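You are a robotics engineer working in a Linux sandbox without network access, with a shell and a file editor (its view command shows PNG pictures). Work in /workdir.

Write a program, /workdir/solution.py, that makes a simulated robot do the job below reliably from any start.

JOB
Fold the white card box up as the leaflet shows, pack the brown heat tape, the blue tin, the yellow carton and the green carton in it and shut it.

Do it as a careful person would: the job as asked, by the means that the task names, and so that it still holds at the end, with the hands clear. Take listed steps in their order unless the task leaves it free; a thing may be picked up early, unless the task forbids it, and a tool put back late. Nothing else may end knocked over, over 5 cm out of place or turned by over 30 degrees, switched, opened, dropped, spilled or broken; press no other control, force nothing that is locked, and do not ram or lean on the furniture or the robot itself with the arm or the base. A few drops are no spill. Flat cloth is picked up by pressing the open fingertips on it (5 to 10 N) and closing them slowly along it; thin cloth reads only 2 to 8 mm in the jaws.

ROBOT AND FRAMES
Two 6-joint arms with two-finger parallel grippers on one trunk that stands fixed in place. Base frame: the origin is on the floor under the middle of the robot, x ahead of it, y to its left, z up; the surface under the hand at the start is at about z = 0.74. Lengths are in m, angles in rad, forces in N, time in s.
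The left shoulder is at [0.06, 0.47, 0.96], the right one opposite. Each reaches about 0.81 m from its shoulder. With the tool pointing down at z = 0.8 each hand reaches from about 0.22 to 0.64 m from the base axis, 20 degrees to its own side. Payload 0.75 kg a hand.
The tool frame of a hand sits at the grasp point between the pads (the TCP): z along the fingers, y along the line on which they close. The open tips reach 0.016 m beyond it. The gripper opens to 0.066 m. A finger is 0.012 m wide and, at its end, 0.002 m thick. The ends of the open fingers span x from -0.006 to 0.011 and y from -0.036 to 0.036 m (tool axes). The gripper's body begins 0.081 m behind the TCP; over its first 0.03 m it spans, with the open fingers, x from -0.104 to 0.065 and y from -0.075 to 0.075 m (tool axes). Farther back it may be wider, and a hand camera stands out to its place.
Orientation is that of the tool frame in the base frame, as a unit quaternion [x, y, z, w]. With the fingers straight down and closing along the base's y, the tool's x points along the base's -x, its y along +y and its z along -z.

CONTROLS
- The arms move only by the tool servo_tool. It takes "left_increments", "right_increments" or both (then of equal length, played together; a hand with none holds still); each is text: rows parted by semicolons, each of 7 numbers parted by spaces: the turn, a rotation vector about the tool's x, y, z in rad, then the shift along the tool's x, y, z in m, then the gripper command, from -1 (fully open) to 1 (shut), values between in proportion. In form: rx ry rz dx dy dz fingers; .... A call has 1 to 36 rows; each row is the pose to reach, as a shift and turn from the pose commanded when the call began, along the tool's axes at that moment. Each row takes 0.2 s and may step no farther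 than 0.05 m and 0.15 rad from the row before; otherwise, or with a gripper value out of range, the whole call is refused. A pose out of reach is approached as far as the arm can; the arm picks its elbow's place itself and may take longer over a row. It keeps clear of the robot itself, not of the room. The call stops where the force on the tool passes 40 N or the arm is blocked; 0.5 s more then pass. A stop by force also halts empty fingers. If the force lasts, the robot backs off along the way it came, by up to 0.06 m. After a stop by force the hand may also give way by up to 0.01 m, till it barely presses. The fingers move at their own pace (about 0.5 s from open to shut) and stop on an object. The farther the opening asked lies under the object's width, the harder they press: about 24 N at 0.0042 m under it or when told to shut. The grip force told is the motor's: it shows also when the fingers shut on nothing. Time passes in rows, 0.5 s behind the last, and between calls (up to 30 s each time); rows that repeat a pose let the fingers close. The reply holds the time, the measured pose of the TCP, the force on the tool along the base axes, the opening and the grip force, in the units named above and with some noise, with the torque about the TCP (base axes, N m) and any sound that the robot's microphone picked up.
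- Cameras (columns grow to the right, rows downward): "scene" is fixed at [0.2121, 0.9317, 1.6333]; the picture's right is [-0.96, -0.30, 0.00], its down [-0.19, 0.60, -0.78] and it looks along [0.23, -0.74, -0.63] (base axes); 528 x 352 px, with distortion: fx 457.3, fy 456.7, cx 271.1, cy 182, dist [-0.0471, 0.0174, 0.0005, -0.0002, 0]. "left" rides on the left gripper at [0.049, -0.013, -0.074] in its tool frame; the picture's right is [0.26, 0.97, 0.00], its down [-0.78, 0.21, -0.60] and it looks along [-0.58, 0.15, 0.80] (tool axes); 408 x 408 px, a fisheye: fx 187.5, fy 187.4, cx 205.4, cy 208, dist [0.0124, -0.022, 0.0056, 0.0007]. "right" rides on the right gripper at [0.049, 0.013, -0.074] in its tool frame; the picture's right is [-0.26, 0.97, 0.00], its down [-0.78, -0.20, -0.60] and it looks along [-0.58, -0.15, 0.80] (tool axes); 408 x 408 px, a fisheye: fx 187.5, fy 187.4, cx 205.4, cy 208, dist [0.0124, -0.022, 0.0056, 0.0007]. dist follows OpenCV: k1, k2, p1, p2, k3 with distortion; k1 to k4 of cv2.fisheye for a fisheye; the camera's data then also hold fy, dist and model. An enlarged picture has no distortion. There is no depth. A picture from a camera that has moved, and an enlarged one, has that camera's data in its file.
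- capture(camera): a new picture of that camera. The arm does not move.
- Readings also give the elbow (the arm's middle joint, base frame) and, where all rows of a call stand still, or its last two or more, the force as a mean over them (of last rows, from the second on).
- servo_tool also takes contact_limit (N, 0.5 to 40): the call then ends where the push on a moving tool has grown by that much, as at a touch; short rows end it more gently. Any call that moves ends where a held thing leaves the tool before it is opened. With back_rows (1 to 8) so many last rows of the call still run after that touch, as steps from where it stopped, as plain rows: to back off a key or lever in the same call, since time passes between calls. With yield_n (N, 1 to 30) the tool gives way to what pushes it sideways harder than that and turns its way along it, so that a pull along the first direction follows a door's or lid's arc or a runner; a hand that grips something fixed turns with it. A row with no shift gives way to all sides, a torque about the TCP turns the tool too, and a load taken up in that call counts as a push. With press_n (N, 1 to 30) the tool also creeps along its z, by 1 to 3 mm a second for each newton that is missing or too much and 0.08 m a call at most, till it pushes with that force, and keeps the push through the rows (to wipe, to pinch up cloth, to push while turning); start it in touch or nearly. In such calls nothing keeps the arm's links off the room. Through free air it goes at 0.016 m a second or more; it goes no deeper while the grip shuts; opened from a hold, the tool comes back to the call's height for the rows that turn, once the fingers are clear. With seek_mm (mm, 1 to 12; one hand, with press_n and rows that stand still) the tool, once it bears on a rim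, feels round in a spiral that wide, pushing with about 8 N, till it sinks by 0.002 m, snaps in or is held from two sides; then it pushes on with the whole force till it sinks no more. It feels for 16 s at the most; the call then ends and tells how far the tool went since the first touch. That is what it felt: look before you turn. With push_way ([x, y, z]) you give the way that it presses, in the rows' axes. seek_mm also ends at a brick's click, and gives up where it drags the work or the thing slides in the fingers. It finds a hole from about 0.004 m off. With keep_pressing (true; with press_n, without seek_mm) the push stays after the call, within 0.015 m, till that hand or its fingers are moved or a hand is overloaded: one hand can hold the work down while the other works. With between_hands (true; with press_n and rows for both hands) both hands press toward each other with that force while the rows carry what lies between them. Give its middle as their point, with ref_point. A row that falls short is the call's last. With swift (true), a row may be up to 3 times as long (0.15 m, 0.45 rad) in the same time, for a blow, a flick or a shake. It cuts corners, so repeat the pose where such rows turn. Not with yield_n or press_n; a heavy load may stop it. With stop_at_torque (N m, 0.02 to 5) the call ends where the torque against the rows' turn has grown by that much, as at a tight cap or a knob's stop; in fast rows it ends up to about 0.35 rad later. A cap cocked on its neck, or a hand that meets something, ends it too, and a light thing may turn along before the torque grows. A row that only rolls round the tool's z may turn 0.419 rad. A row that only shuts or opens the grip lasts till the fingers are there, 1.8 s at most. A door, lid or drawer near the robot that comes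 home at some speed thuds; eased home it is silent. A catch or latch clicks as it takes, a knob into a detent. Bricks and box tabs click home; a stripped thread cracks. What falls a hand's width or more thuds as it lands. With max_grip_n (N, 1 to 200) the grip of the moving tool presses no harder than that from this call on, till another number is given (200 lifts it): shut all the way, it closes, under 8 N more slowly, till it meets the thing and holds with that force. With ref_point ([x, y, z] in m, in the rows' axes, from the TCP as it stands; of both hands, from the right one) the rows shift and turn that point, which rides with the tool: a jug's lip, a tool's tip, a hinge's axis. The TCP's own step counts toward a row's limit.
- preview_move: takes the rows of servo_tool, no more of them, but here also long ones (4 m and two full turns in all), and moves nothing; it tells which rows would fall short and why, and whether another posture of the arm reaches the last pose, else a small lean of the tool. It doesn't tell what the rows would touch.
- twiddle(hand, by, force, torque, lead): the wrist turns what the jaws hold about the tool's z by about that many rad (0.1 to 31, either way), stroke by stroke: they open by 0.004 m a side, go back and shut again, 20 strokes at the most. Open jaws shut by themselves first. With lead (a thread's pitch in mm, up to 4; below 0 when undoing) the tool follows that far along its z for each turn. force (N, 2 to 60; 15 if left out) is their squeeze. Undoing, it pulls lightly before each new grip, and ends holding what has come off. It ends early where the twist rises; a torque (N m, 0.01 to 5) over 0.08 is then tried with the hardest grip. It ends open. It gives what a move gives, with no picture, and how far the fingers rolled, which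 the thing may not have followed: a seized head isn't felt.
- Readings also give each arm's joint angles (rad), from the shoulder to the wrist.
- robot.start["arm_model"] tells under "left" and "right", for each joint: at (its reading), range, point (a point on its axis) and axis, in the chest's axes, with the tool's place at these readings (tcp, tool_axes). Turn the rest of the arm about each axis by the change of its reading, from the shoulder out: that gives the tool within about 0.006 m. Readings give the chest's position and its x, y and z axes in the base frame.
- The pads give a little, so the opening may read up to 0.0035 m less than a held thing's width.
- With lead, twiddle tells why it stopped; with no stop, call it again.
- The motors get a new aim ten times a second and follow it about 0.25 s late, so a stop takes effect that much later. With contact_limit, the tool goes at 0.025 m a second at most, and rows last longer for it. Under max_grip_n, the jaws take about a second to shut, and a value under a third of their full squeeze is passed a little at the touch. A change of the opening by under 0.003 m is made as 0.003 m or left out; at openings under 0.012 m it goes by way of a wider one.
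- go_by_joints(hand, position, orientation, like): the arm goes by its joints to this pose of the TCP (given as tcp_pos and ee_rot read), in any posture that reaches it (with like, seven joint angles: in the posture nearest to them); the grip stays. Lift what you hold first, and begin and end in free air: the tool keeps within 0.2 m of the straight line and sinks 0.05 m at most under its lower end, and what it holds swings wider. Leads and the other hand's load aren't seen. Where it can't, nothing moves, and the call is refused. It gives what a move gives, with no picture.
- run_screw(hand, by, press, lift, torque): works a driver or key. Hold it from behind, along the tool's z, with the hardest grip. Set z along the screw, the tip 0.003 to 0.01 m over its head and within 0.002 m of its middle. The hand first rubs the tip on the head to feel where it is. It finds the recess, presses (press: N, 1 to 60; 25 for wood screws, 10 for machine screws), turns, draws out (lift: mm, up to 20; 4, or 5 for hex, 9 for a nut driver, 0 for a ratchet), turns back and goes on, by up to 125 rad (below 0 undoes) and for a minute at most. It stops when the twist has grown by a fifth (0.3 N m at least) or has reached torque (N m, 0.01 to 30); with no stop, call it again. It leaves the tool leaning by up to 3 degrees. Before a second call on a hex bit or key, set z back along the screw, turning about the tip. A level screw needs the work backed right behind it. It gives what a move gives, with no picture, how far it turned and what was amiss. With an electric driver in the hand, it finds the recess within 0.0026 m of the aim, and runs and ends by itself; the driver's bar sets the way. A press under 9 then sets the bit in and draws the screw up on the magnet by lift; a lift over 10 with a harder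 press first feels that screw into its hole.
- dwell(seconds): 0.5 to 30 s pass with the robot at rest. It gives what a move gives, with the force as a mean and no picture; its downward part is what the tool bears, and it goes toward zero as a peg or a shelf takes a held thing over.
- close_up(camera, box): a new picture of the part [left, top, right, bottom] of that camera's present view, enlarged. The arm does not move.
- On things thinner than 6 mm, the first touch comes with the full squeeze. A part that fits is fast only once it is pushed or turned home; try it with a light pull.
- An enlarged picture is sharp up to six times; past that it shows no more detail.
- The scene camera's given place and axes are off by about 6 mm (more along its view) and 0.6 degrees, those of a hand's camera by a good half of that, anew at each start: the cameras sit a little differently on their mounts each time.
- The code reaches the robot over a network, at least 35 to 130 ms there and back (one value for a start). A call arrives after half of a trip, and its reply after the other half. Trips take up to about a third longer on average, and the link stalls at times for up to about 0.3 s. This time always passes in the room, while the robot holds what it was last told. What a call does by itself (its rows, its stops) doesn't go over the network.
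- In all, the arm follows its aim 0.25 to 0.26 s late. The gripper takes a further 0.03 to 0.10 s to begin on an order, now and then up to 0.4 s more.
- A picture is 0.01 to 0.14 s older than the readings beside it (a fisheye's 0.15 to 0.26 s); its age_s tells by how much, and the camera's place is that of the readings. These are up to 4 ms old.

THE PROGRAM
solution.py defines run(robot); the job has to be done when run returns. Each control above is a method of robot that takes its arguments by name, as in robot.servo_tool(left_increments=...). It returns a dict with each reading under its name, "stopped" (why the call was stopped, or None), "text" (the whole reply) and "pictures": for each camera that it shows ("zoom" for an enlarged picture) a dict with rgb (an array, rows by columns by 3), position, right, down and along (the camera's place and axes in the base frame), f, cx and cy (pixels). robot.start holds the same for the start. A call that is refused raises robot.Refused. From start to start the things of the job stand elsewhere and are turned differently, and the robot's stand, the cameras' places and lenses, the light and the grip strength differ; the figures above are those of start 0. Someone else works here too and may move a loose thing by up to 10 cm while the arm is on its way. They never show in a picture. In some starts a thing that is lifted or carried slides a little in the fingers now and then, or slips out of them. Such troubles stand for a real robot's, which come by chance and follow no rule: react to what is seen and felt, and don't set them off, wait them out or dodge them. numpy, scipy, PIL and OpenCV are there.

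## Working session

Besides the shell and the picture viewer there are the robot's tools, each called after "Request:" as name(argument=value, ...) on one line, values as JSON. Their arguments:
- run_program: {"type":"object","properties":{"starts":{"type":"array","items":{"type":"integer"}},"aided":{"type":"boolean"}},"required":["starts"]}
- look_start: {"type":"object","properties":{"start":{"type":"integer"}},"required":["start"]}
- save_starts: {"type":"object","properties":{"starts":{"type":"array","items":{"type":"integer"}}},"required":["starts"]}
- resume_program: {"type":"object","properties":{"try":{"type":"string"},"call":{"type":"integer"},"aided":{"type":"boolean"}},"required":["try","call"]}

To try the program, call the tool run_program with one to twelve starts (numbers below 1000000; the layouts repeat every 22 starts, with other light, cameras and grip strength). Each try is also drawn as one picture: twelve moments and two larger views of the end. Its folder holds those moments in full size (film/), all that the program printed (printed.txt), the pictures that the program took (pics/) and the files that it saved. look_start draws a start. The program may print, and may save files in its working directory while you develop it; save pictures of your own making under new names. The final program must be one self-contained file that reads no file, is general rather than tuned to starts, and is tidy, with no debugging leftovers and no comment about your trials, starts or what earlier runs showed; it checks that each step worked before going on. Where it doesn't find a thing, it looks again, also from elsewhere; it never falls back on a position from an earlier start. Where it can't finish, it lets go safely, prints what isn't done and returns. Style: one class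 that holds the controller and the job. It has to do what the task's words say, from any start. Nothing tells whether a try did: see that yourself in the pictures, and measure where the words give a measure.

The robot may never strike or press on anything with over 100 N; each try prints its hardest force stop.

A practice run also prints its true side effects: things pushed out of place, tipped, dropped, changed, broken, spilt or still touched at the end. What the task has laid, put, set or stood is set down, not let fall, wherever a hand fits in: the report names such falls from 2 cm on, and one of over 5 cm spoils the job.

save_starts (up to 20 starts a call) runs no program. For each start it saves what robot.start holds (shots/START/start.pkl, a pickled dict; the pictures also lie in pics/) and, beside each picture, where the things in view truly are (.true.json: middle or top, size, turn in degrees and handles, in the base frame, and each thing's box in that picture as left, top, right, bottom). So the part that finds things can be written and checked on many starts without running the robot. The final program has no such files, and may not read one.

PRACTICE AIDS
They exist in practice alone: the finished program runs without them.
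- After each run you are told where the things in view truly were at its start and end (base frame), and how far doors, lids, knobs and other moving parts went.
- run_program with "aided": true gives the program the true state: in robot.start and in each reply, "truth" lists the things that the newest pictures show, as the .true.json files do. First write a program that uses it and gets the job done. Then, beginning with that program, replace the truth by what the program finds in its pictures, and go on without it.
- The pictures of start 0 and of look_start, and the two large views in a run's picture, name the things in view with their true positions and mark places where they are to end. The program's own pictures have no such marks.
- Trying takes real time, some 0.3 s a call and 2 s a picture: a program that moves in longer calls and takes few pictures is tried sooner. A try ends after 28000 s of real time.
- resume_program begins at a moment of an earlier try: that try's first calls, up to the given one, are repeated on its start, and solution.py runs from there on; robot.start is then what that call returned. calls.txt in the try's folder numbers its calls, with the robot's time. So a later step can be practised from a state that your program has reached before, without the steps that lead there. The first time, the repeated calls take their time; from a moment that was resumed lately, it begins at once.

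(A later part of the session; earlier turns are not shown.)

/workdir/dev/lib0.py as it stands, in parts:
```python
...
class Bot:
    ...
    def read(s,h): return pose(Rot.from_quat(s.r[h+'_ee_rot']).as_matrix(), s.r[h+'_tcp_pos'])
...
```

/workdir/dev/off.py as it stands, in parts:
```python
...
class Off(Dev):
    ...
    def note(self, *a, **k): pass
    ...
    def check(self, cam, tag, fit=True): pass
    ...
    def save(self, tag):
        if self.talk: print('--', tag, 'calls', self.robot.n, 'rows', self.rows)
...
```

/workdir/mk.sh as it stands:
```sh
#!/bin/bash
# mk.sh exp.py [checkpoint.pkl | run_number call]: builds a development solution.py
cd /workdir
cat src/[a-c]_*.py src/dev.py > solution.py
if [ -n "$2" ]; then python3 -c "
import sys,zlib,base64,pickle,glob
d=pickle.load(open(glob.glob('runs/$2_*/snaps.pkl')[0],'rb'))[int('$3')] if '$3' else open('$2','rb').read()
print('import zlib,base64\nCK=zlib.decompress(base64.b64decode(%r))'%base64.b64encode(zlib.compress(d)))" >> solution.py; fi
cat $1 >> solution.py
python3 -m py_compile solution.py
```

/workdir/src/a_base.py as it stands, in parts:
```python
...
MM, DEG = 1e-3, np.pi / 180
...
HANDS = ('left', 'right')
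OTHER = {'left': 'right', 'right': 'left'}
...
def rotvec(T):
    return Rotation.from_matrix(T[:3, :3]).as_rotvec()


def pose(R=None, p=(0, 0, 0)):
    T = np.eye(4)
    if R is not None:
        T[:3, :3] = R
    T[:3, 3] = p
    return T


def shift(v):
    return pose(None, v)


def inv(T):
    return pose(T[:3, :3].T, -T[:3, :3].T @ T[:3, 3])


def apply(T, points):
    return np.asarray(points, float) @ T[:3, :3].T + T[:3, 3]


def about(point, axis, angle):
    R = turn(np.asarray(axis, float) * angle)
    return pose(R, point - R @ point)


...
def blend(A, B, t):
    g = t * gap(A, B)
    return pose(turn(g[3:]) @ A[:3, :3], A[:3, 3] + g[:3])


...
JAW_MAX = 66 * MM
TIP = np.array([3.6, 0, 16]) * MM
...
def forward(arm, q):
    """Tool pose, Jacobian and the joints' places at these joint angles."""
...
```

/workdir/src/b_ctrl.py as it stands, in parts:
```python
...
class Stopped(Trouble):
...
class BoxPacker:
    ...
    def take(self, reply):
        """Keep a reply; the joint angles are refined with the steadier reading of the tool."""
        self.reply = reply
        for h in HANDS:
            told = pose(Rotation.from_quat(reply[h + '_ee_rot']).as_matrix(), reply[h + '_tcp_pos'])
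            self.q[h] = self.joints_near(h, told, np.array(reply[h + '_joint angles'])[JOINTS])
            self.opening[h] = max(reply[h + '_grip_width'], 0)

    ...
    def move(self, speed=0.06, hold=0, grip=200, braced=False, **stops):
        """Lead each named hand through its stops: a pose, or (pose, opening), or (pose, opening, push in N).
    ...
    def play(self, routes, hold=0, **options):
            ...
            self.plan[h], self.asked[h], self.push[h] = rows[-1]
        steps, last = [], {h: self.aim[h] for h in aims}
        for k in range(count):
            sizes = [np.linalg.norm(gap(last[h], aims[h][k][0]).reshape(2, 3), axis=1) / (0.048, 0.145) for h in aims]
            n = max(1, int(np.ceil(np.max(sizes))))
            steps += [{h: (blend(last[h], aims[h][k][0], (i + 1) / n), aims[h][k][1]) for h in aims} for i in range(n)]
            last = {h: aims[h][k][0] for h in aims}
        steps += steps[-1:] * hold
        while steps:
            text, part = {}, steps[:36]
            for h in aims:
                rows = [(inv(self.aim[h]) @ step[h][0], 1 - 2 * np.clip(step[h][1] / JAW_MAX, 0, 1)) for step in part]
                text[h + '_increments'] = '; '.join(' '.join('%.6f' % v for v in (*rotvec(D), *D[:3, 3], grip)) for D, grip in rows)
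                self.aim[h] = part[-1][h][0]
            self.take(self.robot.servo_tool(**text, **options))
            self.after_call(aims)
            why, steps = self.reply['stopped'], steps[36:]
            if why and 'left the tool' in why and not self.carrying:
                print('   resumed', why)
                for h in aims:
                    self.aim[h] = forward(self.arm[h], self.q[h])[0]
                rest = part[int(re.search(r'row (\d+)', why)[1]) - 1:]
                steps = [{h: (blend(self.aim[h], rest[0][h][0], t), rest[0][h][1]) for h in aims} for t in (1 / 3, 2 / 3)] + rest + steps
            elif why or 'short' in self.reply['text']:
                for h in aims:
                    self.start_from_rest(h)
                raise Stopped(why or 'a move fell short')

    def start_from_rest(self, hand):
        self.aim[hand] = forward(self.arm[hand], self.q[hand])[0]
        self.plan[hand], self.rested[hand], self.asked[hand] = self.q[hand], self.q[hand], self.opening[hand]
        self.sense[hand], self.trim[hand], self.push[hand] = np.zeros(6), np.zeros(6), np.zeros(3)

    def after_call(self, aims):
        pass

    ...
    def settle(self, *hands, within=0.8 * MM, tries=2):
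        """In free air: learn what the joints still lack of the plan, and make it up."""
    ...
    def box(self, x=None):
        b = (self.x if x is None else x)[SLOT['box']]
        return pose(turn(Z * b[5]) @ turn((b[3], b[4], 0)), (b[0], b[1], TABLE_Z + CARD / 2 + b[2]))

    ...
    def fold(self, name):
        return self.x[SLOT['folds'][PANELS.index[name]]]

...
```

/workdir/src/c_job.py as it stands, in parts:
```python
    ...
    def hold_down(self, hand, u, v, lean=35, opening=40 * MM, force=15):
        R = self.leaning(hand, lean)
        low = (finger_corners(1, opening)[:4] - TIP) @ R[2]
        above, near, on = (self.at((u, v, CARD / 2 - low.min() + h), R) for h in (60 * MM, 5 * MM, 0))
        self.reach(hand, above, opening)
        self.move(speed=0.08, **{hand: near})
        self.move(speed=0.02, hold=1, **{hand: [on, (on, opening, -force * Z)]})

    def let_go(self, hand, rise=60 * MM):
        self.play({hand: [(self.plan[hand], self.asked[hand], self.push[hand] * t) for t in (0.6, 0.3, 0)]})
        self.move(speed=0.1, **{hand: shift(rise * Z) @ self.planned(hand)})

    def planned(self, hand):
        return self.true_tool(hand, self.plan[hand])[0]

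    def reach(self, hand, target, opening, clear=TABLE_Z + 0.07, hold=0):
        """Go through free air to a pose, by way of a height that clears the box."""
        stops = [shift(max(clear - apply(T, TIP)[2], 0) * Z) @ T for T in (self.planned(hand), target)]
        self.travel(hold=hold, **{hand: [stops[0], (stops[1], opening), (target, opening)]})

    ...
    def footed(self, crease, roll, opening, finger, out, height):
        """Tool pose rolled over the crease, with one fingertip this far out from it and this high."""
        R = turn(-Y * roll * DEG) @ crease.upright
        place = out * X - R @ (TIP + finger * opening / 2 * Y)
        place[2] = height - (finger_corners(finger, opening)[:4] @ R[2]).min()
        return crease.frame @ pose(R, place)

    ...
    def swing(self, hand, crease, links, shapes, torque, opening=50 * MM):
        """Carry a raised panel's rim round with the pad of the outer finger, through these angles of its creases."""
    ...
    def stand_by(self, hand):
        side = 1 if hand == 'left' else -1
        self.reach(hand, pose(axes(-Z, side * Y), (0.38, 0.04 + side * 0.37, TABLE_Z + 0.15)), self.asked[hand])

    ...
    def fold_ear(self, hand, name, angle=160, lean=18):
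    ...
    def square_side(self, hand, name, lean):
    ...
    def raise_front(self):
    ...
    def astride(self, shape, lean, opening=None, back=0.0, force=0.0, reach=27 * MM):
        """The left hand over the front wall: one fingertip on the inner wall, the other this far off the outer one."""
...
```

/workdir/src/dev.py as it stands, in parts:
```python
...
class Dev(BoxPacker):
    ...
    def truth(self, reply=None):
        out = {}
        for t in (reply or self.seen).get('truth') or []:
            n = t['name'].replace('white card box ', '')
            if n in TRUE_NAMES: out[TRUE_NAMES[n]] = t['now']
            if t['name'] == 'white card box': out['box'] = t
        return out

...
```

Request:
resume_program(try="042_start7", call=142, aided=true)

```text
start 7: the program ran to its end; ended at 290 s after 10 calls; force stops 0; side effects: spares box front is still touched; spares box inner is still touched; picture: runs/043_start7/film.png
truly, at the start (base frame, m): white card box middle [0.401, 0.051, 0.741], turned 175.0 degrees; brown heat tape middle [0.572, 0.182, 0.748], turned -19.0 degrees; white card box inside top [0.401, 0.05, 0.743], turned 175.0 degrees; blue tin middle [0.584, 0.081, 0.748], turned -91.0 degrees; yellow carton middle [0.565, -0.011, 0.748], turned -175.0 degrees; green carton middle [0.591, -0.101, 0.748], turned 74.0 degrees; white card box right lid wing middle [0.295, -0.119, 0.741], turned to 0.0 degrees (shut 90.0, open 0.0); white card box lid middle [0.386, -0.124, 0.741], turned to 0.0 degrees (shut 90.0, open 0.0); white card box lid flap middle [0.379, -0.205, 0.741], turned to 0.0 degrees (shut 90.0, open 0.0); white card box right back ear middle [0.293, -0.03, 0.741], turned to 0.0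 degrees (shut 90.0, open 0.0); white card box back wall middle [0.393, -0.039, 0.741], turned to -0.0 degrees (shut 90.0, open 0.0); brass thumb nut middle [0.325, -0.313, 0.773], turned -90.0 degrees; white card box right front ear middle [0.309, 0.151, 0.741], turned to 0.0 degrees (shut 90.0, open 0.0); white card box left lid wing middle [0.476, -0.135, 0.741], turned to 0.0 degrees (shut 90.0, open 0.0); white card box wall top middle [0.411, 0.164, 0.741], turned to 0.0 degrees (shut 90.0, open 0.0); white card box front wall middle [0.409, 0.142, 0.741], turned to -0.0 degrees (shut 90.0, open 0.0)
truly, at the end (base frame, m): white card box middle [0.388, 0.047, 0.741], turned 176.0 degrees; brown heat tape middle [0.572, 0.182, 0.748], turned -19.0 degrees; white card box inside top [0.388, 0.045, 0.743], turned 176.0 degrees; blue tin middle [0.584, 0.081, 0.748], turned -91.0 degrees; yellow carton middle [0.565, -0.011, 0.748], turned -175.0 degrees; green carton middle [0.591, -0.101, 0.748], turned 74.0 degrees; white card box inner wall middle [0.392, 0.112, 0.764], turned to 115.4 degrees (shut 90.0, open 0.0); white card box front wall middle [0.393, 0.118, 0.761], turned to 90.7 degrees (shut 90.0, open 0.0); white card box wall top middle [0.392, 0.115, 0.781], turned to 64.3 degrees (shut 90.0, open 0.0); white card box back wall middle [0.382, -0.044, 0.741], turned to 0.1 degrees (shut 90.0, open 0.0); white card box right back ear middle [0.322, -0.018, 0.761], turned to 86.7 degrees (shut 90.0, open 0.0); white card box left back ear middle [0.443, -0.028, 0.761], turned to 83.2 degrees (shut 90.0, open 0.0); white card box right side middle [0.306, 0.053, 0.761], turned to 87.4 degrees (shut 90.0, open 0.0); white card box left side middle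 [0.47, 0.041, 0.761], turned to 87.4 degrees (shut 90.0, open 0.0); white card box lid middle [0.376, -0.129, 0.742], turned to 0.0 degrees (shut 90.0, open 0.0); white card box right lid wing middle [0.285, -0.125, 0.742], turned to 0.0 degrees (shut 90.0, open 0.0)
truly, parts that move: white card box right lid wing turns from 90 (shut) to 0 (open) degrees: 0 at the start, 0 to 0 on the way, 0 at the end; white card box lid turns from 90 (shut) to 0 (open) degrees: 0 at the start, 0 to 0 on the way, 0 at the end; white card box lid flap turns from 90 (shut) to 0 (open) degrees: 0 at the start, 0 to 0 on the way, 0 at the end; white card box right back ear turns from 90 (shut) to 0 (open) degrees: 0 at the start, 0 to 86.7 on the way, 86.7 at the end; white card box back wall turns from 90 (shut) to 0 (open) degrees: -0 at the start, -0.1 to 0.2 on the way, 0.1 at the end; white card box right front ear turns from 90 (shut) to 0 (open) degrees: 0 at the start, 0 to 91.9 on the way, 90 at the end; white card box left lid wing turns from 90 (shut) to 0 (open) degrees: 0 at the start, 0 to 0 on the way, 0 at the end; white card box wall top turns from 90 (shut) to 0 (open) degrees: 0 at the start, 0 to 64.3 on the way, 64.3 at the end
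   #143 (0, 12) l w 8.3(9.5)/21N miss [-1.5  0.3 -1.0] F [ 4.2 -3.9 15.7]
#144 pinch 386 46 -4
   #145 (0, 22) l w 8.3(9.5)/21N miss [-1.5  0.2 -1.2] F [ 1.0 -0.2 25.5]
#146 pinch 386 46 -4
   #147 (-5, 22) l w 8.7(9.5)/23N miss [-1.5  0.2 -1.6] F [-6.1  7.5 26.5]
#148 pinch 386 46 -4 | top 62
   #149 (-10, 22) l w 10.0(9.5)/27N miss [-1.6  1.0 -2.1] F [-7.7 10.2 27.8]
#150 pinch 386 46 -4 | inner 116
   #151 (-16, 22) l w 12.7(9.5)/32N miss [-1.6  1.7 -2.7] F [-9.3 13.9 29.3]
#152 pinch 386 46 -4 | top 64
   #152 holder r w 25.0/0N miss [-1.5 -0.4 -0.0] F [-0.6 -0.1 -0.7]
CHECKPOINT end call 152
```

```bash
cd /workdir; python3 - <<'EOF'
s=open('src/b_ctrl.py').read()
a=s.index("        while steps:\n"); b=s.index("    def start_from_rest(")
s=s[:a]+'''        while steps:
            text, part = {}, steps[:36]
            for h in part[0]:
                rows = [(inv(self.aim[h]) @ step[h][0], 1 - 2 * np.clip(step[h][1] / JAW_MAX, 0, 1)) for step in part]
                text[h + '_increments'] = '; '.join(' '.join('%.6f' % v for v in (*rotvec(D), *D[:3, 3], grip)) for D, grip in rows)
                self.aim[h] = part[-1][h][0]
            self.take(self.robot.servo_tool(**text, **options))
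            self.after_call(aims)
            why, steps = self.reply['stopped'], steps[36:]
            if why and 'left the tool' in why and not self.carrying:
                print('   resumed', why[:18])
                idle = {h: (self.aim[h], self.asked[h]) for h in HANDS}
                steps = [{**idle, **step} for step in part[int(re.search(r'row (\\d+)', why)[1]) - 1:] + steps]
                self.aim = {h: forward(self.arm[h], self.q[h])[0] for h in HANDS}
                steps.insert(0, {h: (blend(self.aim[h], T, 0.5), opening) for h, (T, opening) in steps[0].items()})
            elif why or 'short' in self.reply['text']:
                for h in HANDS:
                    self.start_from_rest(h)
                raise Stopped(why or 'a move fell short')

'''+s[b:]
open('src/b_ctrl.py','w').write(s)
EOF
cat > exp/e21.py <<'EOF'
def job(j):
    start = [j.fold(n) / DEG for n in ('front', 'top', 'inner')]
    r = 13 * MM
    first = j.astride(start, 32, .048, 10 * MM, reach=20*MM)
    j.move(speed=0.08, left=[(shift(20 * MM * Z) @ first[0], first[1]), first])
    path = [j.astride(a, 32, .048, 0, 2, rr) for a, rr in zip(np.linspace(start, (87, 14, 20), 6), np.linspace(20*MM, r, 6))]
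    path += [j.astride(a, 32, .048, 0, 8, r) for a in np.linspace((87, 14, 20), (89, 65, 40), 6)[1:]]
    j.move(speed=0.04, hold=1, braced=True, left=path)
    j.note('down', 'left'); j.check('left', 'down', fit=False)
    for a, f in (((90, 75, 45), 12), ((90, 88, 45), 16), ((90, 90, 50), 20)):
        j.move(speed=0.03, hold=2, braced=True, left=[j.astride(a, 32, .048, 0, f, r)])
        j.note(a, 'left'); j.check('left', 'press', fit=False)
    j.note('holder', 'right')
EOF
./mk.sh exp/e21.py 040 125
```

```text
(no output)
```

Request:
resume_program(try="040_start7", call=125, aided=true)

```text
start 7: the program ran to its end; ended at 271 s after 9 calls; force stops 0; side effects: spares box is still touched; spares box inner is still touched; picture: runs/044_start7/film.png
truly, at the start (base frame, m): white card box middle [0.401, 0.051, 0.741], turned 175.0 degrees; brown heat tape middle [0.572, 0.182, 0.748], turned -19.0 degrees; white card box inside top [0.401, 0.05, 0.743], turned 175.0 degrees; blue tin middle [0.584, 0.081, 0.748], turned -91.0 degrees; yellow carton middle [0.565, -0.011, 0.748], turned -175.0 degrees; green carton middle [0.591, -0.101, 0.748], turned 74.0 degrees; white card box right lid wing middle [0.295, -0.119, 0.741], turned to 0.0 degrees (shut 90.0, open 0.0); white card box lid middle [0.386, -0.124, 0.741], turned to 0.0 degrees (shut 90.0, open 0.0); white card box lid flap middle [0.379, -0.205, 0.741], turned to 0.0 degrees (shut 90.0, open 0.0); white card box right back ear middle [0.293, -0.03, 0.741], turned to 0.0 degrees (shut 90.0, open 0.0); white card box back wall middle [0.393, -0.039, 0.741], turned to -0.0 degrees (shut 90.0, open 0.0); brass thumb nut middle [0.325, -0.313, 0.773], turned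 -90.0 degrees; white card box right front ear middle [0.309, 0.151, 0.741], turned to 0.0 degrees (shut 90.0, open 0.0); white card box left lid wing middle [0.476, -0.135, 0.741], turned to 0.0 degrees (shut 90.0, open 0.0); white card box wall top middle [0.411, 0.164, 0.741], turned to 0.0 degrees (shut 90.0, open 0.0); white card box front wall middle [0.409, 0.142, 0.741], turned to -0.0 degrees (shut 90.0, open 0.0)
truly, at the end (base frame, m): white card box middle [0.387, 0.047, 0.741], turned 176.0 degrees; brown heat tape middle [0.572, 0.182, 0.748], turned -19.0 degrees; white card box inside top [0.387, 0.045, 0.743], turned 176.0 degrees; blue tin middle [0.584, 0.081, 0.748], turned -91.0 degrees; yellow carton middle [0.565, -0.011, 0.748], turned -175.0 degrees; green carton middle [0.591, -0.101, 0.748], turned 74.0 degrees; white card box front wall middle [0.392, 0.119, 0.761], turned to 87.4 degrees (shut 90.0, open 0.0); white card box wall top middle [0.392, 0.117, 0.781], turned to 70.0 degrees (shut 90.0, open 0.0); white card box inner wall middle [0.391, 0.106, 0.765], turned to 86.6 degrees (shut 90.0, open 0.0); white card box back wall middle [0.381, -0.043, 0.741], turned to 0.2 degrees (shut 90.0, open 0.0); white card box right back ear middle [0.322, -0.018, 0.762], turned to 86.7 degrees (shut 90.0, open 0.0); white card box left back ear middle [0.443, -0.028, 0.762], turned to 83.2 degrees (shut 90.0, open 0.0); white card box right side middle [0.305, 0.053, 0.761], turned to 86.5 degrees (shut 90.0, open 0.0); white card box left side middle [0.47, 0.042, 0.761], turned to 86.5 degrees (shut 90.0, open 0.0); white card box lid middle [0.375, -0.129, 0.742], turned to -0.2 degrees (shut 90.0, open 0.0); white card box right lid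 wing middle [0.284, -0.125, 0.742], turned to 0.0 degrees (shut 90.0, open 0.0)
truly, parts that move: white card box right lid wing turns from 90 (shut) to 0 (open) degrees: 0 at the start, 0 to 0 on the way, 0 at the end; white card box lid turns from 90 (shut) to 0 (open) degrees: 0 at the start, -0.2 to 0 on the way, -0.2 at the end; white card box lid flap turns from 90 (shut) to 0 (open) degrees: 0 at the start, 0 to 0 on the way, 0 at the end; white card box right back ear turns from 90 (shut) to 0 (open) degrees: 0 at the start, 0 to 86.7 on the way, 86.7 at the end; white card box back wall turns from 90 (shut) to 0 (open) degrees: -0 at the start, -0 to 0.2 on the way, 0.2 at the end; white card box right front ear turns from 90 (shut) to 0 (open) degrees: 0 at the start, 0 to 95.5 on the way, 89 at the end; white card box left lid wing turns from 90 (shut) to 0 (open) degrees: 0 at the start, 0 to 0 on the way, 0 at the end; white card box wall top turns from 90 (shut) to 0 (open) degrees: 0 at the start, 0 to 70 on the way, 70 at the end
   #127 down l w 48.0/4N miss [-1.7 -0.1 -0.1] F [-5.3 -1.0 12.3]
#128 down 386 46 -4 | front 87 | top 66 | inner 32 | front ear+ 94 | front ear- 96
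   #129 (90, 75, 45) l w 48.4/6N miss [-1.4  5.6 -6.8] F [-5.0 -5.7  9.1]
#130 press 386 46 -4 | inner 80 | side- 85 | front ear+ 89 | front ear- 89
   #131 (90, 88, 45) l w 51.2/10N miss [-1.3  7.1 -5.4] F [  2.9 -17.5  14.3]
#132 press 386 46 -4 | top 68 | inner 86 | side+ 86
   #133 (90, 90, 50) l w 52.2/14N miss [-1.1  7.0 -4.5] F [ -4.0 -20.1  15.6]
#134 press 386 46 -4 | top 70
   #134 holder r w 25.0/0N miss [-0.9 -0.2 -1.1] F [-3.9 13.2 20.3]
CHECKPOINT end call 134
```

```bash
cd /workdir; cat exp/e15.py; cat > exp/e22.py <<'EOF'
def job(j):
    self=j; hand='left'; name='side-'; width=37*MM
    j.stand_by('right')
    crease = self.crease(name, along=.045, lean=14)
    j.reach(hand, self.footed(crease, -10, 50 * MM, crease.outer, 25 * MM, 60 * MM), .05)
    self.hold_down('right', u=.015, v=-.045, lean=36, force=17, opening=.05)
    for angle, torque, dwells in ((144,.16,(30,)), (144,.16,(30,30)), (160,.3,(20,))):
        a0 = self.fold(name) / DEG
        stop = self.swing(hand, crease, np.array([width]), np.linspace(a0, angle, 8)[:, None], torque * (100/(angle-a0))**.5)
        self.settle(hand, within=1.5 * MM) if torque < .2 else None
        for d in dwells: self.take(self.robot.dwell(seconds=d))
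        self.note('settled', hand); self.check(hand, 'over', fit=False)
        self.trim[hand] *= 0
        rest = 80
        clear = stop([rest], 8 * MM, 0)[0]
        self.move(speed=0.06, hold=2, braced=True, **{hand: [stop([a], 0, 0.3) for a in np.linspace(angle, rest, 5)] + [clear, shift(20 * MM * Z) @ clear]})
        self.check(hand, 'rest', fit=False); print(j.truth()[name])
    self.take(self.robot.dwell(seconds=30)); self.check(hand, 'later', fit=False); print(j.truth()[name])
EOF
./mk.sh exp/e22.py runs/034_start7/ck_sides.pkl
```

```text
def job(j):
    if not hasattr(j, 'rested'): j.rested = dict(j.plan); j.x[SLOT['left'][8]] += 0.6 * MM
    j.notes = False
    j.stand_by('right')
    for name, u, ll, sl in (('side-', .015, 5, 14), ('side+', -.015, 14, 22)):
        j.fold_over('left', name, 37 * MM, 144, 0.16, hold=dict(u=u, v=-.045, lean=36, force=17, opening=.05), lever=dict(along=.04, lean=ll), along=.045, lean=sl)
    j.save('sides')
    for hand, end, v in (('right', 'back', .045), ('left', 'front', -.045)):
        j.stand_by(hand)
        j.hold_down(OTHER[hand], 0, v, lean=36 if hand == 'left' else 25, force=10, opening=.025)
        for s in '+-':
            j.fold_ear(hand, end + ' ear' + s, lean=18 if s == '+' else 10)
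        if hand == 'left':
            for s in '-+': j.square_side(hand, 'side' + s, lean=18 if s == '+' else 10)
        j.let_go(OTHER[hand])
    j.save('ears')
    j.stand_by('right')
    j.raise_front(); j.save('raised'); j.notes = True
    j.roll_front()
    j.let_go('right')
```

Request:
resume_program(try="034_start7", call=66, aided=true)

```text
start 7: the program ran to its end; ended at 317 s after 30 calls; force stops 0; side effects: spares box is still touched; picture: runs/045_start7/film.png
truly, at the start (base frame, m): white card box middle [0.401, 0.051, 0.741], turned 175.0 degrees; brown heat tape middle [0.572, 0.182, 0.748], turned -19.0 degrees; white card box inside top [0.401, 0.05, 0.743], turned 175.0 degrees; blue tin middle [0.584, 0.081, 0.748], turned -91.0 degrees; yellow carton middle [0.565, -0.011, 0.748], turned -175.0 degrees; green carton middle [0.591, -0.101, 0.748], turned 74.0 degrees; white card box right lid wing middle [0.295, -0.119, 0.741], turned to 0.0 degrees (shut 90.0, open 0.0); white card box lid middle [0.386, -0.124, 0.741], turned to 0.0 degrees (shut 90.0, open 0.0); white card box lid flap middle [0.379, -0.205, 0.741], turned to 0.0 degrees (shut 90.0, open 0.0); white card box right back ear middle [0.293, -0.03, 0.741], turned to 0.0 degrees (shut 90.0, open 0.0); white card box back wall middle [0.393, -0.039, 0.741], turned to -0.0 degrees (shut 90.0, open 0.0); brass thumb nut middle [0.325, -0.313, 0.773], turned -90.0 degrees; white card box right front ear middle [0.309, 0.151, 0.741], turned to 0.0 degrees (shut 90.0, open 0.0); white card box left lid wing middle [0.476, -0.135, 0.741], turned to 0.0 degrees (shut 90.0, open 0.0); white card box wall top middle [0.411, 0.164, 0.741], turned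 to 0.0 degrees (shut 90.0, open 0.0); white card box front wall middle [0.409, 0.142, 0.741], turned to -0.0 degrees (shut 90.0, open 0.0)
truly, at the end (base frame, m): white card box middle [0.387, 0.05, 0.741], turned 175.0 degrees; brown heat tape middle [0.572, 0.182, 0.748], turned -19.0 degrees; white card box inside top [0.387, 0.048, 0.743], turned 175.0 degrees; blue tin middle [0.584, 0.081, 0.748], turned -91.0 degrees; yellow carton middle [0.565, -0.011, 0.748], turned -175.0 degrees; green carton middle [0.591, -0.101, 0.748], turned 74.0 degrees; white card box back wall middle [0.38, -0.04, 0.741], turned to 0.2 degrees (shut 90.0, open 0.0); white card box right front ear middle [0.299, 0.143, 0.762], turned to -42.8 degrees (shut 90.0, open 0.0); white card box right side middle [0.308, 0.056, 0.761], turned to 96.2 degrees (shut 90.0, open 0.0); white card box left back ear middle [0.464, -0.046, 0.76], turned to -1.5 degrees (shut 90.0, open 0.0); white card box left side middle [0.471, 0.043, 0.76], turned to 83.5 degrees (shut 90.0, open 0.0); white card box right back ear middle [0.286, -0.026, 0.762], turned to -45.3 degrees (shut 90.0, open 0.0); white card box front wall middle [0.395, 0.141, 0.742], turned to 0.2 degrees (shut 90.0, open 0.0); white card box wall top middle [0.396, 0.163, 0.742], turned to -0.0 degrees (shut 90.0, open 0.0); white card box lid middle [0.373, -0.126, 0.742], turned to -0.2 degrees (shut 90.0, open 0.0); white card box inner wall middle [0.398, 0.185, 0.742], turned to -0.0 degrees (shut 90.0, open 0.0)
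truly, parts that move: white card box right lid wing turns from 90 (shut) to 0 (open) degrees: 0 at the start, 0 to 0 on the way, 0 at the end; white card box lid turns from 90 (shut) to 0 (open) degrees: 0 at the start, -0.2 to 0 on the way, -0.2 at the end; white card box lid flap turns from 90 (shut) to 0 (open) degrees: 0 at the start, 0 to 0 on the way, 0 at the end; white card box right back ear turns from 90 (shut) to 0 (open) degrees: 0 at the start, -78.8 to 0 on the way, -45.3 at the end; white card box back wall turns from 90 (shut) to 0 (open) degrees: -0 at the start, -0 to 0.2 on the way, 0.2 at the end; white card box right front ear turns from 90 (shut) to 0 (open) degrees: 0 at the start, -74.9 to 0 on the way, -42.8 at the end; white card box left lid wing turns from 90 (shut) to 0 (open) degrees: 0 at the start, 0 to 0 on the way, 0 at the end; white card box wall top turns from 90 (shut) to 0 (open) degrees: 0 at the start, 0 to 0 on the way, -0 at the end
   #76 settled l w 50.5/0N miss [ 2.5  2.0 -0.6] F [-1.3  1.0 10.0]
#77 over 388 52 -4 | side- 147 | front ear- -29 | back ear- -29
#79 rest 388 52 -4 | side- 88 | front ear- -14 | back ear- -14
87.6
   #85 settled l w 50.7/1N miss [0.6 2.1 2.1] F [-2.1  1.3  1.7]
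#86 over 388 52 -4 | side- 142 | front ear- -19 | back ear- -19
#88 rest 388 52 -4 | side- 88 | front ear- -14 | back ear- -14
87.6
   #91 settled l w 50.8/1N miss [7.6 8.0 0.6] F [-6.8  4.4 17.1]
#92 over 388 52 -4 | side- 160 | front ear- -75 | back ear- -79
#94 rest 388 52 -4 | side- 96 | front ear- -43 | back ear- -45
96.2
#96 later 388 52 -4
96.2
CHECKPOINT end call 96
```

```bash
cd /workdir
cat > exp/e23.py <<'EOF'
def further(self, name, u, lean, angle=149, torque=.17):
    hand='left'; width=37*MM
    crease = self.crease(name, along=.045, lean=lean)
    self.reach(hand, self.footed(crease, -10, 50 * MM, crease.outer, 25 * MM, 60 * MM), .05)
    self.hold_down('right', u=u, v=-.045, lean=36, force=17, opening=.05)
    for k in range(3):
        a0 = self.fold(name) / DEG
        stop = self.swing(hand, crease, np.array([width]), np.linspace(a0, angle, 8)[:, None], torque * (100/(angle-a0))**.5)
        self.settle(hand, within=1.5 * MM)
        self.take(self.robot.dwell(seconds=3))
        self.note('settled', hand); self.check(hand, 'over', fit=False)
        self.trim[hand] *= 0
        clear = stop([86], 8 * MM, 0)[0]
        self.move(speed=0.06, hold=2, braced=True, **{hand: [stop([a], 0, 0.3) for a in np.linspace(angle, 86, 5)] + [clear, shift(20 * MM * Z) @ clear]})
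        self.check(hand, 'rest')
        if self.fold(name) > 87.5 * DEG: break
        angle += 4
    self.let_go('right'); self.stand_by('right')
def ears(j):
    j.notes = False
    for hand, end, v in (('right', 'back', .092), ('left', 'front', -.092)):
        j.stand_by(hand)
        j.hold_down(OTHER[hand], 0, v, lean=26, force=14, opening=.06)
        for s in '+-':
            j.fold_ear(hand, end + ' ear' + s)
        if hand == 'left':
            for s in '-+': j.square_side(hand, 'side' + s, lean=18 if s == '+' else 10)
        j.let_go(OTHER[hand])
    j.save('ears')
def roll(j):
    start = [j.fold(n) / DEG for n in ('front', 'top', 'inner')]
    first = j.astride(start, 28, .048, 10 * MM)
    j.move(speed=0.08, left=[(shift(20 * MM * Z) @ first[0], first[1]), first])
    path = [j.astride(a, 28, .048, 0, 2) for a in np.linspace(start, (87, 14, 30), 6)]
    path += [j.astride(a, 28, .048, 0, 5) for a in np.linspace((87, 14, 30), (88, 62, 52), 6)[1:]]
    j.move(speed=0.05, hold=1, braced=True, left=path)
    j.note('down', 'left'); j.check('left', 'down', fit=False)
    for a, lean in (((89, 65, 55), 28), ((90, 75, 62), 20), ((90, 82, 70), 12), ((90, 87, 81), 5), ((90, 90, 90), 0)):
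        T, w, f = j.astride(a, lean)
        j.move(speed=0.03, hold=2, left=[(T, w - 3 * MM, -4 * Z)])
        j.note(a, 'left', w); j.check('left', 'pinch', fit=False)
def job(j):
    j.stand_by('right')
    further(j, 'side-', .015, 14); further(j, 'side+', -.015, 22)
    ears(j)
    j.stand_by('right')
    j.raise_front(); j.save('raised'); j.notes = True
    roll(j)
EOF
./mk.sh exp/e23.py runs/034_start7/ck_sides.pkl
```

```text
(no output)
```

Request:
resume_program(try="034_start7", call=66, aided=true)

```text
start 7: the program ran to its end; ended at 330 s after 104 calls; force stops 0; side effects: spares box is still touched; spares box front is still touched; spares box inner is still touched; picture: runs/046_start7/film.png
truly, at the start (base frame, m): white card box middle [0.401, 0.051, 0.741], turned 175.0 degrees; brown heat tape middle [0.572, 0.182, 0.748], turned -19.0 degrees; white card box inside top [0.401, 0.05, 0.743], turned 175.0 degrees; blue tin middle [0.584, 0.081, 0.748], turned -91.0 degrees; yellow carton middle [0.565, -0.011, 0.748], turned -175.0 degrees; green carton middle [0.591, -0.101, 0.748], turned 74.0 degrees; white card box right lid wing middle [0.295, -0.119, 0.741], turned to 0.0 degrees (shut 90.0, open 0.0); white card box lid middle [0.386, -0.124, 0.741], turned to 0.0 degrees (shut 90.0, open 0.0); white card box lid flap middle [0.379, -0.205, 0.741], turned to 0.0 degrees (shut 90.0, open 0.0); white card box right back ear middle [0.293, -0.03, 0.741], turned to 0.0 degrees (shut 90.0, open 0.0); white card box back wall middle [0.393, -0.039, 0.741], turned to -0.0 degrees (shut 90.0, open 0.0); brass thumb nut middle [0.325, -0.313, 0.773], turned -90.0 degrees; white card box right front ear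 middle [0.309, 0.151, 0.741], turned to 0.0 degrees (shut 90.0, open 0.0); white card box left lid wing middle [0.476, -0.135, 0.741], turned to 0.0 degrees (shut 90.0, open 0.0); white card box wall top middle [0.411, 0.164, 0.741], turned to 0.0 degrees (shut 90.0, open 0.0); white card box front wall middle [0.409, 0.142, 0.741], turned to -0.0 degrees (shut 90.0, open 0.0)
truly, at the end (base frame, m): white card box middle [0.386, 0.045, 0.741], turned 176.0 degrees; brown heat tape middle [0.572, 0.182, 0.748], turned -19.0 degrees; white card box inside top [0.386, 0.044, 0.743], turned 176.0 degrees; blue tin middle [0.584, 0.081, 0.748], turned -91.0 degrees; yellow carton middle [0.565, -0.011, 0.748], turned -175.0 degrees; green carton middle [0.591, -0.101, 0.748], turned 74.0 degrees; white card box wall top middle [0.391, 0.114, 0.779], turned to 97.0 degrees (shut 90.0, open 0.0); white card box inner wall middle [0.39, 0.103, 0.762], turned to 59.5 degrees (shut 90.0, open 0.0); white card box front wall middle [0.391, 0.117, 0.761], turned to 88.3 degrees (shut 90.0, open 0.0); white card box back wall middle [0.38, -0.045, 0.741], turned to 0.2 degrees (shut 90.0, open 0.0); white card box right back ear middle [0.322, -0.021, 0.76], turned to 85.7 degrees (shut 90.0, open 0.0); white card box right front ear middle [0.333, 0.117, 0.76], turned to 89.4 degrees (shut 90.0, open 0.0); white card box left back ear middle [0.441, -0.029, 0.76], turned to 83.8 degrees (shut 90.0, open 0.0); white card box right side middle [0.305, 0.05, 0.761], turned to 90.0 degrees (shut 90.0, open 0.0); white card box left side middle [0.468, 0.04, 0.761], turned to 90.0 degrees (shut 90.0, open 0.0); white card box lid middle [0.375, -0.131, 0.742], turned to -0.0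 degrees (shut 90.0, open 0.0)
truly, parts that move: white card box right lid wing turns from 90 (shut) to 0 (open) degrees: 0 at the start, 0 to 0 on the way, 0 at the end; white card box lid turns from 90 (shut) to 0 (open) degrees: 0 at the start, -0.1 to 0.4 on the way, -0 at the end; white card box lid flap turns from 90 (shut) to 0 (open) degrees: 0 at the start, 0 to 0 on the way, 0 at the end; white card box right back ear turns from 90 (shut) to 0 (open) degrees: 0 at the start, -55.2 to 162.6 on the way, 85.7 at the end; white card box back wall turns from 90 (shut) to 0 (open) degrees: -0 at the start, -0.1 to 0.7 on the way, 0.2 at the end; white card box right front ear turns from 90 (shut) to 0 (open) degrees: 0 at the start, -55.2 to 164.8 on the way, 89.4 at the end; white card box left lid wing turns from 90 (shut) to 0 (open) degrees: 0 at the start, 0 to 0.1 on the way, 0.1 at the end; white card box wall top turns from 90 (shut) to 0 (open) degrees: 0 at the start, 0 to 98.1 on the way, 97 at the end
   #76 settled l w 50.5/0N miss [ 3.6  2.4 -1.7] F [-0.6  1.5 11.7]
#77 over 388 52 -4 | side- 153 | front ear- -55 | back ear- -55
#79 rest 386 51 -4 fit 0.80 | side- 90 | front ear- -27 | back ear- -27
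   #91 settled l w 50.5/0N miss [-1.8 -0.6 -0.6] F [ 5.8  0.8 14.4]
#92 over 386 51 -4 | side+ 149 | front ear+ -37 | back ear+ -37
#94 rest 388 52 -4 fit 0.86 | side+ 88 | front ear+ -16 | back ear+ -16
#104 over 388 52 -4 | side+ 81 | back ear+ 159
#106 rest 388 52 -4 fit 0.78 | back ear+ 84 | back ear- ~-29
#109 over 388 52 -4 | side- 86 | back ear- 163
#111 rest 388 51 -4 fit 0.75 | side- 82 | back ear- 86
#120 over 388 51 -4 | side+ 78 | front ear+ 160
#122 rest 388 52 -4 fit 0.73 | front ear+ 84
#125 over 388 52 -4 | front ear- 165
#127 rest 387 52 -4 fit 0.74 | front ear- 87
#130 pushed 387 52 -4 | side- 92
#132 squared 387 51 -4 fit 0.79 | side- 91
#135 pushed 387 51 -4 (T 386 51 -3 tilt 1) | side+ 92
#137 squared 386 51 -4 fit 0.62 | side+ 88
CHECKPOINT ears call 139
#147 levered 385 46 -4 fit 0.80 | top 2 | inner 10
#154 over 385 46 -4 | front 91 | top 14 | inner 24 | side+ 86 | front ear+ 90 | front ear- 90
#156 rest 385 45 -4 fit 0.67 | front 46 | top 4 | inner 12 | front ear+ 84 | front ear- 87
CHECKPOINT raised call 156
   #158 down l w 49.5/2N miss [-3.6  1.6 -3.0] F [ 0.1 -4.8  6.3]
#159 down 385 45 -4 | front 85 | top 84 | inner 30 | front ear+ 89 | front ear- 89
   #160 (89, 65, 55) l w 32.9(35.4)/1N miss [-3.5  1.6 -2.4] F [-6.5  5.9  6.8]
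#161 pinch 385 45 -4 | front 89 | top 90 | side+ 89 | front ear+ 92
   resumed stopped in row 6 (
   #163 (90, 75, 62) l w 26.1(29.1)/3N miss [-3.1  1.9 -0.8] F [-4.2  5.0  8.6]
#164 pinch 385 45 -4 | top 98 | inner 40 | front ear+ 89
   #165 (90, 82, 70) l w 19.6(22.4)/4N miss [-2.9  1.4 -0.6] F [-7.9  6.3  7.2]
#166 pinch 385 45 -4 | inner 57
   #167 (90, 87, 81) l w 18.1(15.1)/24N miss [-2.9 -1.9  1.7] F [-8.7  7.5  9.4]
#168 pinch 385 45 -4 | inner 59
   #169 (90, 90, 90) l w 18.1(9.5)/25N miss [-2.8 -4.6  3.1] F [-5.3  5.1 10.0]
#170 pinch 385 45 -4
CHECKPOINT end call 170
```

```bash
cd /workdir; cat > exp/e24.py <<'EOF'
def job(j):
    for a, lean in (((90, 90, 50), 8), ((90, 90, 60), -2), ((90, 80, 80), 2), ((90, 74, 96), 6), ((90, 72, 108), 8)):
        T, w, f = j.astride(a, lean, reach=29*MM)
        j.move(speed=0.03, hold=2, left=[(T, w - 4 * MM, -1 * Z)])
        j.note(a, 'left', w); j.check('left', 'pinch', fit=False)
    for a, lean in (((90, 90, 90), -3),):
        T, w, f = j.astride(a, lean, reach=29*MM)
        j.move(speed=0.03, hold=2, left=[(T, w - 4 * MM, -5 * Z)])
        j.note(a, 'left', w); j.check('left', 'pinch', fit=False)
    j.note('holder', 'right')
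EOF
./mk.sh exp/e24.py 046 164
```

```text
(no output)
```

Request:
resume_program(try="046_start7", call=164, aided=true)

```text
start 7: the program ran to its end; ended at 342 s after 14 calls; force stops 0; side effects: spares box is still touched; spares box front is still touched; spares box inner is still touched; picture: runs/047_start7/film.png
truly, at the start (base frame, m): white card box middle [0.401, 0.051, 0.741], turned 175.0 degrees; brown heat tape middle [0.572, 0.182, 0.748], turned -19.0 degrees; white card box inside top [0.401, 0.05, 0.743], turned 175.0 degrees; blue tin middle [0.584, 0.081, 0.748], turned -91.0 degrees; yellow carton middle [0.565, -0.011, 0.748], turned -175.0 degrees; green carton middle [0.591, -0.101, 0.748], turned 74.0 degrees; white card box right lid wing middle [0.295, -0.119, 0.741], turned to 0.0 degrees (shut 90.0, open 0.0); white card box lid middle [0.386, -0.124, 0.741], turned to 0.0 degrees (shut 90.0, open 0.0); white card box lid flap middle [0.379, -0.205, 0.741], turned to 0.0 degrees (shut 90.0, open 0.0); white card box right back ear middle [0.293, -0.03, 0.741], turned to 0.0 degrees (shut 90.0, open 0.0); white card box back wall middle [0.393, -0.039, 0.741], turned to -0.0 degrees (shut 90.0, open 0.0); brass thumb nut middle [0.325, -0.313, 0.773], turned -90.0 degrees; white card box right front ear middle [0.309, 0.151, 0.741], turned to 0.0 degrees (shut 90.0, open 0.0); white card box left lid wing middle [0.476, -0.135, 0.741], turned to 0.0 degrees (shut 90.0, open 0.0); white card box wall top middle [0.411, 0.164, 0.741], turned to 0.0 degrees (shut 90.0, open 0.0); white card box front wall middle [0.409, 0.142, 0.741], turned to -0.0 degrees (shut 90.0, open 0.0)
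truly, at the end (base frame, m): white card box middle [0.387, 0.044, 0.741], turned 176.0 degrees; brown heat tape middle [0.572, 0.182, 0.748], turned -19.0 degrees; white card box inside top [0.387, 0.043, 0.743], turned 176.0 degrees; blue tin middle [0.584, 0.081, 0.748], turned -91.0 degrees; yellow carton middle [0.565, -0.011, 0.748], turned -175.0 degrees; green carton middle [0.591, -0.101, 0.748], turned 74.0 degrees; white card box wall top middle [0.392, 0.112, 0.781], turned to 69.1 degrees (shut 90.0, open 0.0); white card box inner wall middle [0.392, 0.109, 0.763], turned to 111.0 degrees (shut 90.0, open 0.0); white card box front wall middle [0.392, 0.115, 0.761], turned to 90.6 degrees (shut 90.0, open 0.0); white card box back wall middle [0.381, -0.046, 0.741], turned to 0.3 degrees (shut 90.0, open 0.0); white card box right back ear middle [0.322, -0.021, 0.76], turned to 85.6 degrees (shut 90.0, open 0.0); white card box left back ear middle [0.442, -0.03, 0.76], turned to 83.8 degrees (shut 90.0, open 0.0); white card box right side middle [0.306, 0.05, 0.761], turned to 89.9 degrees (shut 90.0, open 0.0); white card box left side middle [0.469, 0.038, 0.761], turned to 89.4 degrees (shut 90.0, open 0.0); white card box lid middle [0.375, -0.132, 0.742], turned to -0.1 degrees (shut 90.0, open 0.0); white card box right lid wing middle [0.283, -0.128, 0.742], turned to 0.0 degrees (shut 90.0, open 0.0)
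truly, parts that move: white card box right lid wing turns from 90 (shut) to 0 (open) degrees: 0 at the start, 0 to 0 on the way, 0 at the end; white card box lid turns from 90 (shut) to 0 (open) degrees: 0 at the start, -0.1 to 0.4 on the way, -0.1 at the end; white card box lid flap turns from 90 (shut) to 0 (open) degrees: 0 at the start, 0 to 0 on the way, 0 at the end; white card box right back ear turns from 90 (shut) to 0 (open) degrees: 0 at the start, -55.2 to 162.6 on the way, 85.6 at the end; white card box back wall turns from 90 (shut) to 0 (open) degrees: -0 at the start, -0.1 to 1 on the way, 0.3 at the end; white card box right front ear turns from 90 (shut) to 0 (open) degrees: 0 at the start, -55.2 to 164.8 on the way, 89.9 at the end; white card box left lid wing turns from 90 (shut) to 0 (open) degrees: 0 at the start, 0 to 0.1 on the way, 0.1 at the end; white card box wall top turns from 90 (shut) to 0 (open) degrees: 0 at the start, 0 to 98 on the way, 69.1 at the end
   resumed stopped in row 4 (
   #166 (90, 90, 50) l w 24.3(28.1)/5N miss [-1.2  1.6 -0.2] F [-0.2  1.6  4.2]
#167 pinch 385 45 -4 | front 88 | inner 48
   resumed stopped in row 6 (
   #169 (90, 90, 60) l w 18.6(23.8)/28N miss [-0.6  1.8  1.6] F [-5.6  7.9  3.5]
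#170 pinch 385 45 -4 (T 387 45 -4 tilt 1) | top 94 | inner 64
   #171 (90, 80, 80) l w 17.8(19.2)/13N miss [-0.7 -0.2  2.6] F [ 7.8 -8.1 -4.3]
#172 pinch 385 45 -4
   #173 (90, 74, 96) l w 13.9(14.3)/19N miss [-0.6 -0.7  4.8] F [ 6.4 -6.5 -0.8]
#174 pinch 385 45 -4 | top 80 | inner 86
   #175 (90, 72, 108) l w 11.2(10.6)/20N miss [-0.3 -1.5  5.8] F [ 3.4 -5.3 -1.8]
#176 pinch 385 45 -4 | top 72 | inner 101
   #177 (90, 90, 90) l w 8.5(9.5)/25N miss [-0.1 -1.2  5.5] F [-7.6  7.4 13.5]
#178 pinch 385 45 -4 | front 91 | top 69 | inner 111
   #178 holder r w 24.8/0N miss [-0.8 -1.1 -1.3] F [ 0.3  3.6 20.3]
CHECKPOINT end call 178
```

```bash
cd /workdir; cat > exp/e25.py <<'EOF'
def job(j):
    T = j.planned('left'); c = apply(T, TIP); ax = j.box()[:3, 0]
    for grip, lean, f in ((12, 0, 6), (6, 0, 8), (6, -4, 12), (4, 0, 12), (4, -4, 16)):
        j.move(speed=0.03, hold=6, grip=grip, left=[(about(c, ax, -lean * DEG) @ T, 0, -f * Z)])
        j.note((grip, lean, f), 'left'); j.check('left', 'pinch', fit=False)
    j.move(speed=0.03, hold=3, left=[(T, 13*MM, 0 * Z)])
    j.note('open', 'left'); j.check('left', 'open', fit=False)
EOF
./mk.sh exp/e25.py 047 178
```

```text
(no output)
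```

Request:
resume_program(try="047_start7", call=178, aided=true)

```text
start 7: the program ran to its end; ended at 355 s after 12 calls; force stops 0; side effects: spares box is still touched; spares box inner is still touched; picture: runs/048_start7/film.png
truly, at the start (base frame, m): white card box middle [0.401, 0.051, 0.741], turned 175.0 degrees; brown heat tape middle [0.572, 0.182, 0.748], turned -19.0 degrees; white card box inside top [0.401, 0.05, 0.743], turned 175.0 degrees; blue tin middle [0.584, 0.081, 0.748], turned -91.0 degrees; yellow carton middle [0.565, -0.011, 0.748], turned -175.0 degrees; green carton middle [0.591, -0.101, 0.748], turned 74.0 degrees; white card box right lid wing middle [0.295, -0.119, 0.741], turned to 0.0 degrees (shut 90.0, open 0.0); white card box lid middle [0.386, -0.124, 0.741], turned to 0.0 degrees (shut 90.0, open 0.0); white card box lid flap middle [0.379, -0.205, 0.741], turned to 0.0 degrees (shut 90.0, open 0.0); white card box right back ear middle [0.293, -0.03, 0.741], turned to 0.0 degrees (shut 90.0, open 0.0); white card box back wall middle [0.393, -0.039, 0.741], turned to -0.0 degrees (shut 90.0, open 0.0); brass thumb nut middle [0.325, -0.313, 0.773], turned -90.0 degrees; white card box right front ear middle [0.309, 0.151, 0.741], turned to 0.0 degrees (shut 90.0, open 0.0); white card box left lid wing middle [0.476, -0.135, 0.741], turned to 0.0 degrees (shut 90.0, open 0.0); white card box wall top middle [0.411, 0.164, 0.741], turned to 0.0 degrees (shut 90.0, open 0.0); white card box front wall middle [0.409, 0.142, 0.741], turned to -0.0 degrees (shut 90.0, open 0.0)
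truly, at the end (base frame, m): white card box middle [0.387, 0.044, 0.741], turned 176.0 degrees; brown heat tape middle [0.572, 0.182, 0.748], turned -19.0 degrees; white card box inside top [0.387, 0.043, 0.743], turned 176.0 degrees; blue tin middle [0.584, 0.081, 0.748], turned -91.0 degrees; yellow carton middle [0.565, -0.011, 0.748], turned -175.0 degrees; green carton middle [0.591, -0.101, 0.748], turned 74.0 degrees; white card box inner wall middle [0.391, 0.109, 0.762], turned to 98.0 degrees (shut 90.0, open 0.0); white card box front wall middle [0.392, 0.116, 0.761], turned to 89.3 degrees (shut 90.0, open 0.0); white card box wall top middle [0.391, 0.113, 0.78], turned to 80.8 degrees (shut 90.0, open 0.0); white card box back wall middle [0.381, -0.046, 0.741], turned to 0.3 degrees (shut 90.0, open 0.0); white card box right back ear middle [0.322, -0.021, 0.76], turned to 85.6 degrees (shut 90.0, open 0.0); white card box left back ear middle [0.442, -0.03, 0.76], turned to 83.8 degrees (shut 90.0, open 0.0); white card box right side middle [0.305, 0.05, 0.761], turned to 89.9 degrees (shut 90.0, open 0.0); white card box left side middle [0.468, 0.039, 0.761], turned to 89.4 degrees (shut 90.0, open 0.0); white card box lid middle [0.375, -0.132, 0.742], turned to -0.2 degrees (shut 90.0, open 0.0); white card box right lid wing middle [0.284, -0.128, 0.742], turned to 0.0 degrees (shut 90.0, open 0.0)
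truly, parts that move: white card box right lid wing turns from 90 (shut) to 0 (open) degrees: 0 at the start, 0 to 0 on the way, 0 at the end; white card box lid turns from 90 (shut) to 0 (open) degrees: 0 at the start, -0.2 to 0 on the way, -0.2 at the end; white card box lid flap turns from 90 (shut) to 0 (open) degrees: 0 at the start, 0 to 0 on the way, 0 at the end; white card box right back ear turns from 90 (shut) to 0 (open) degrees: 0 at the start, 0 to 85.7 on the way, 85.6 at the end; white card box back wall turns from 90 (shut) to 0 (open) degrees: -0 at the start, -0 to 1 on the way, 0.3 at the end; white card box right front ear turns from 90 (shut) to 0 (open) degrees: 0 at the start, 0 to 89.9 on the way, 89.9 at the end; white card box left lid wing turns from 90 (shut) to 0 (open) degrees: 0 at the start, 0 to 0 on the way, 0 at the end; white card box wall top turns from 90 (shut) to 0 (open) degrees: 0 at the start, 0 to 98 on the way, 80.8 at the end
   #179 (12, 0, 6) l w 8.5/24N miss [ 0.1 -1.2  5.6] F [-5.5  5.7 14.4]
#180 pinch 385 45 -4
   #181 (6, 0, 8) l w 8.5/25N miss [ 0.1 -1.2  5.6] F [-2.5  3.5 17.1]
#182 pinch 385 45 -4
  #183 heard: click, click
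   #183 (6, -4, 12) l w 10.0/6N miss [-0.8 -1.0 -3.7] F [-0.7  0.7 10.3]
#184 pinch 385 45 -4 | top 81 | inner 100
   #185 (4, 0, 12) l w 9.5/4N miss [-1.3 -0.9 -4.2] F [ 10.9 -11.9  -0.8]
#186 pinch 385 45 -4
   #187 (4, -4, 16) l w 10.3/4N miss [-3.1 -0.7 -8.4] F [-2.0  2.1  9.6]
#188 pinch 385 45 -4
   #189 open l w 13.3/0N miss [-0.5 -0.1  1.4] F [ 8.0 -9.0 -5.3]
#190 open 385 45 -4 | inner 98
CHECKPOINT end call 190
```

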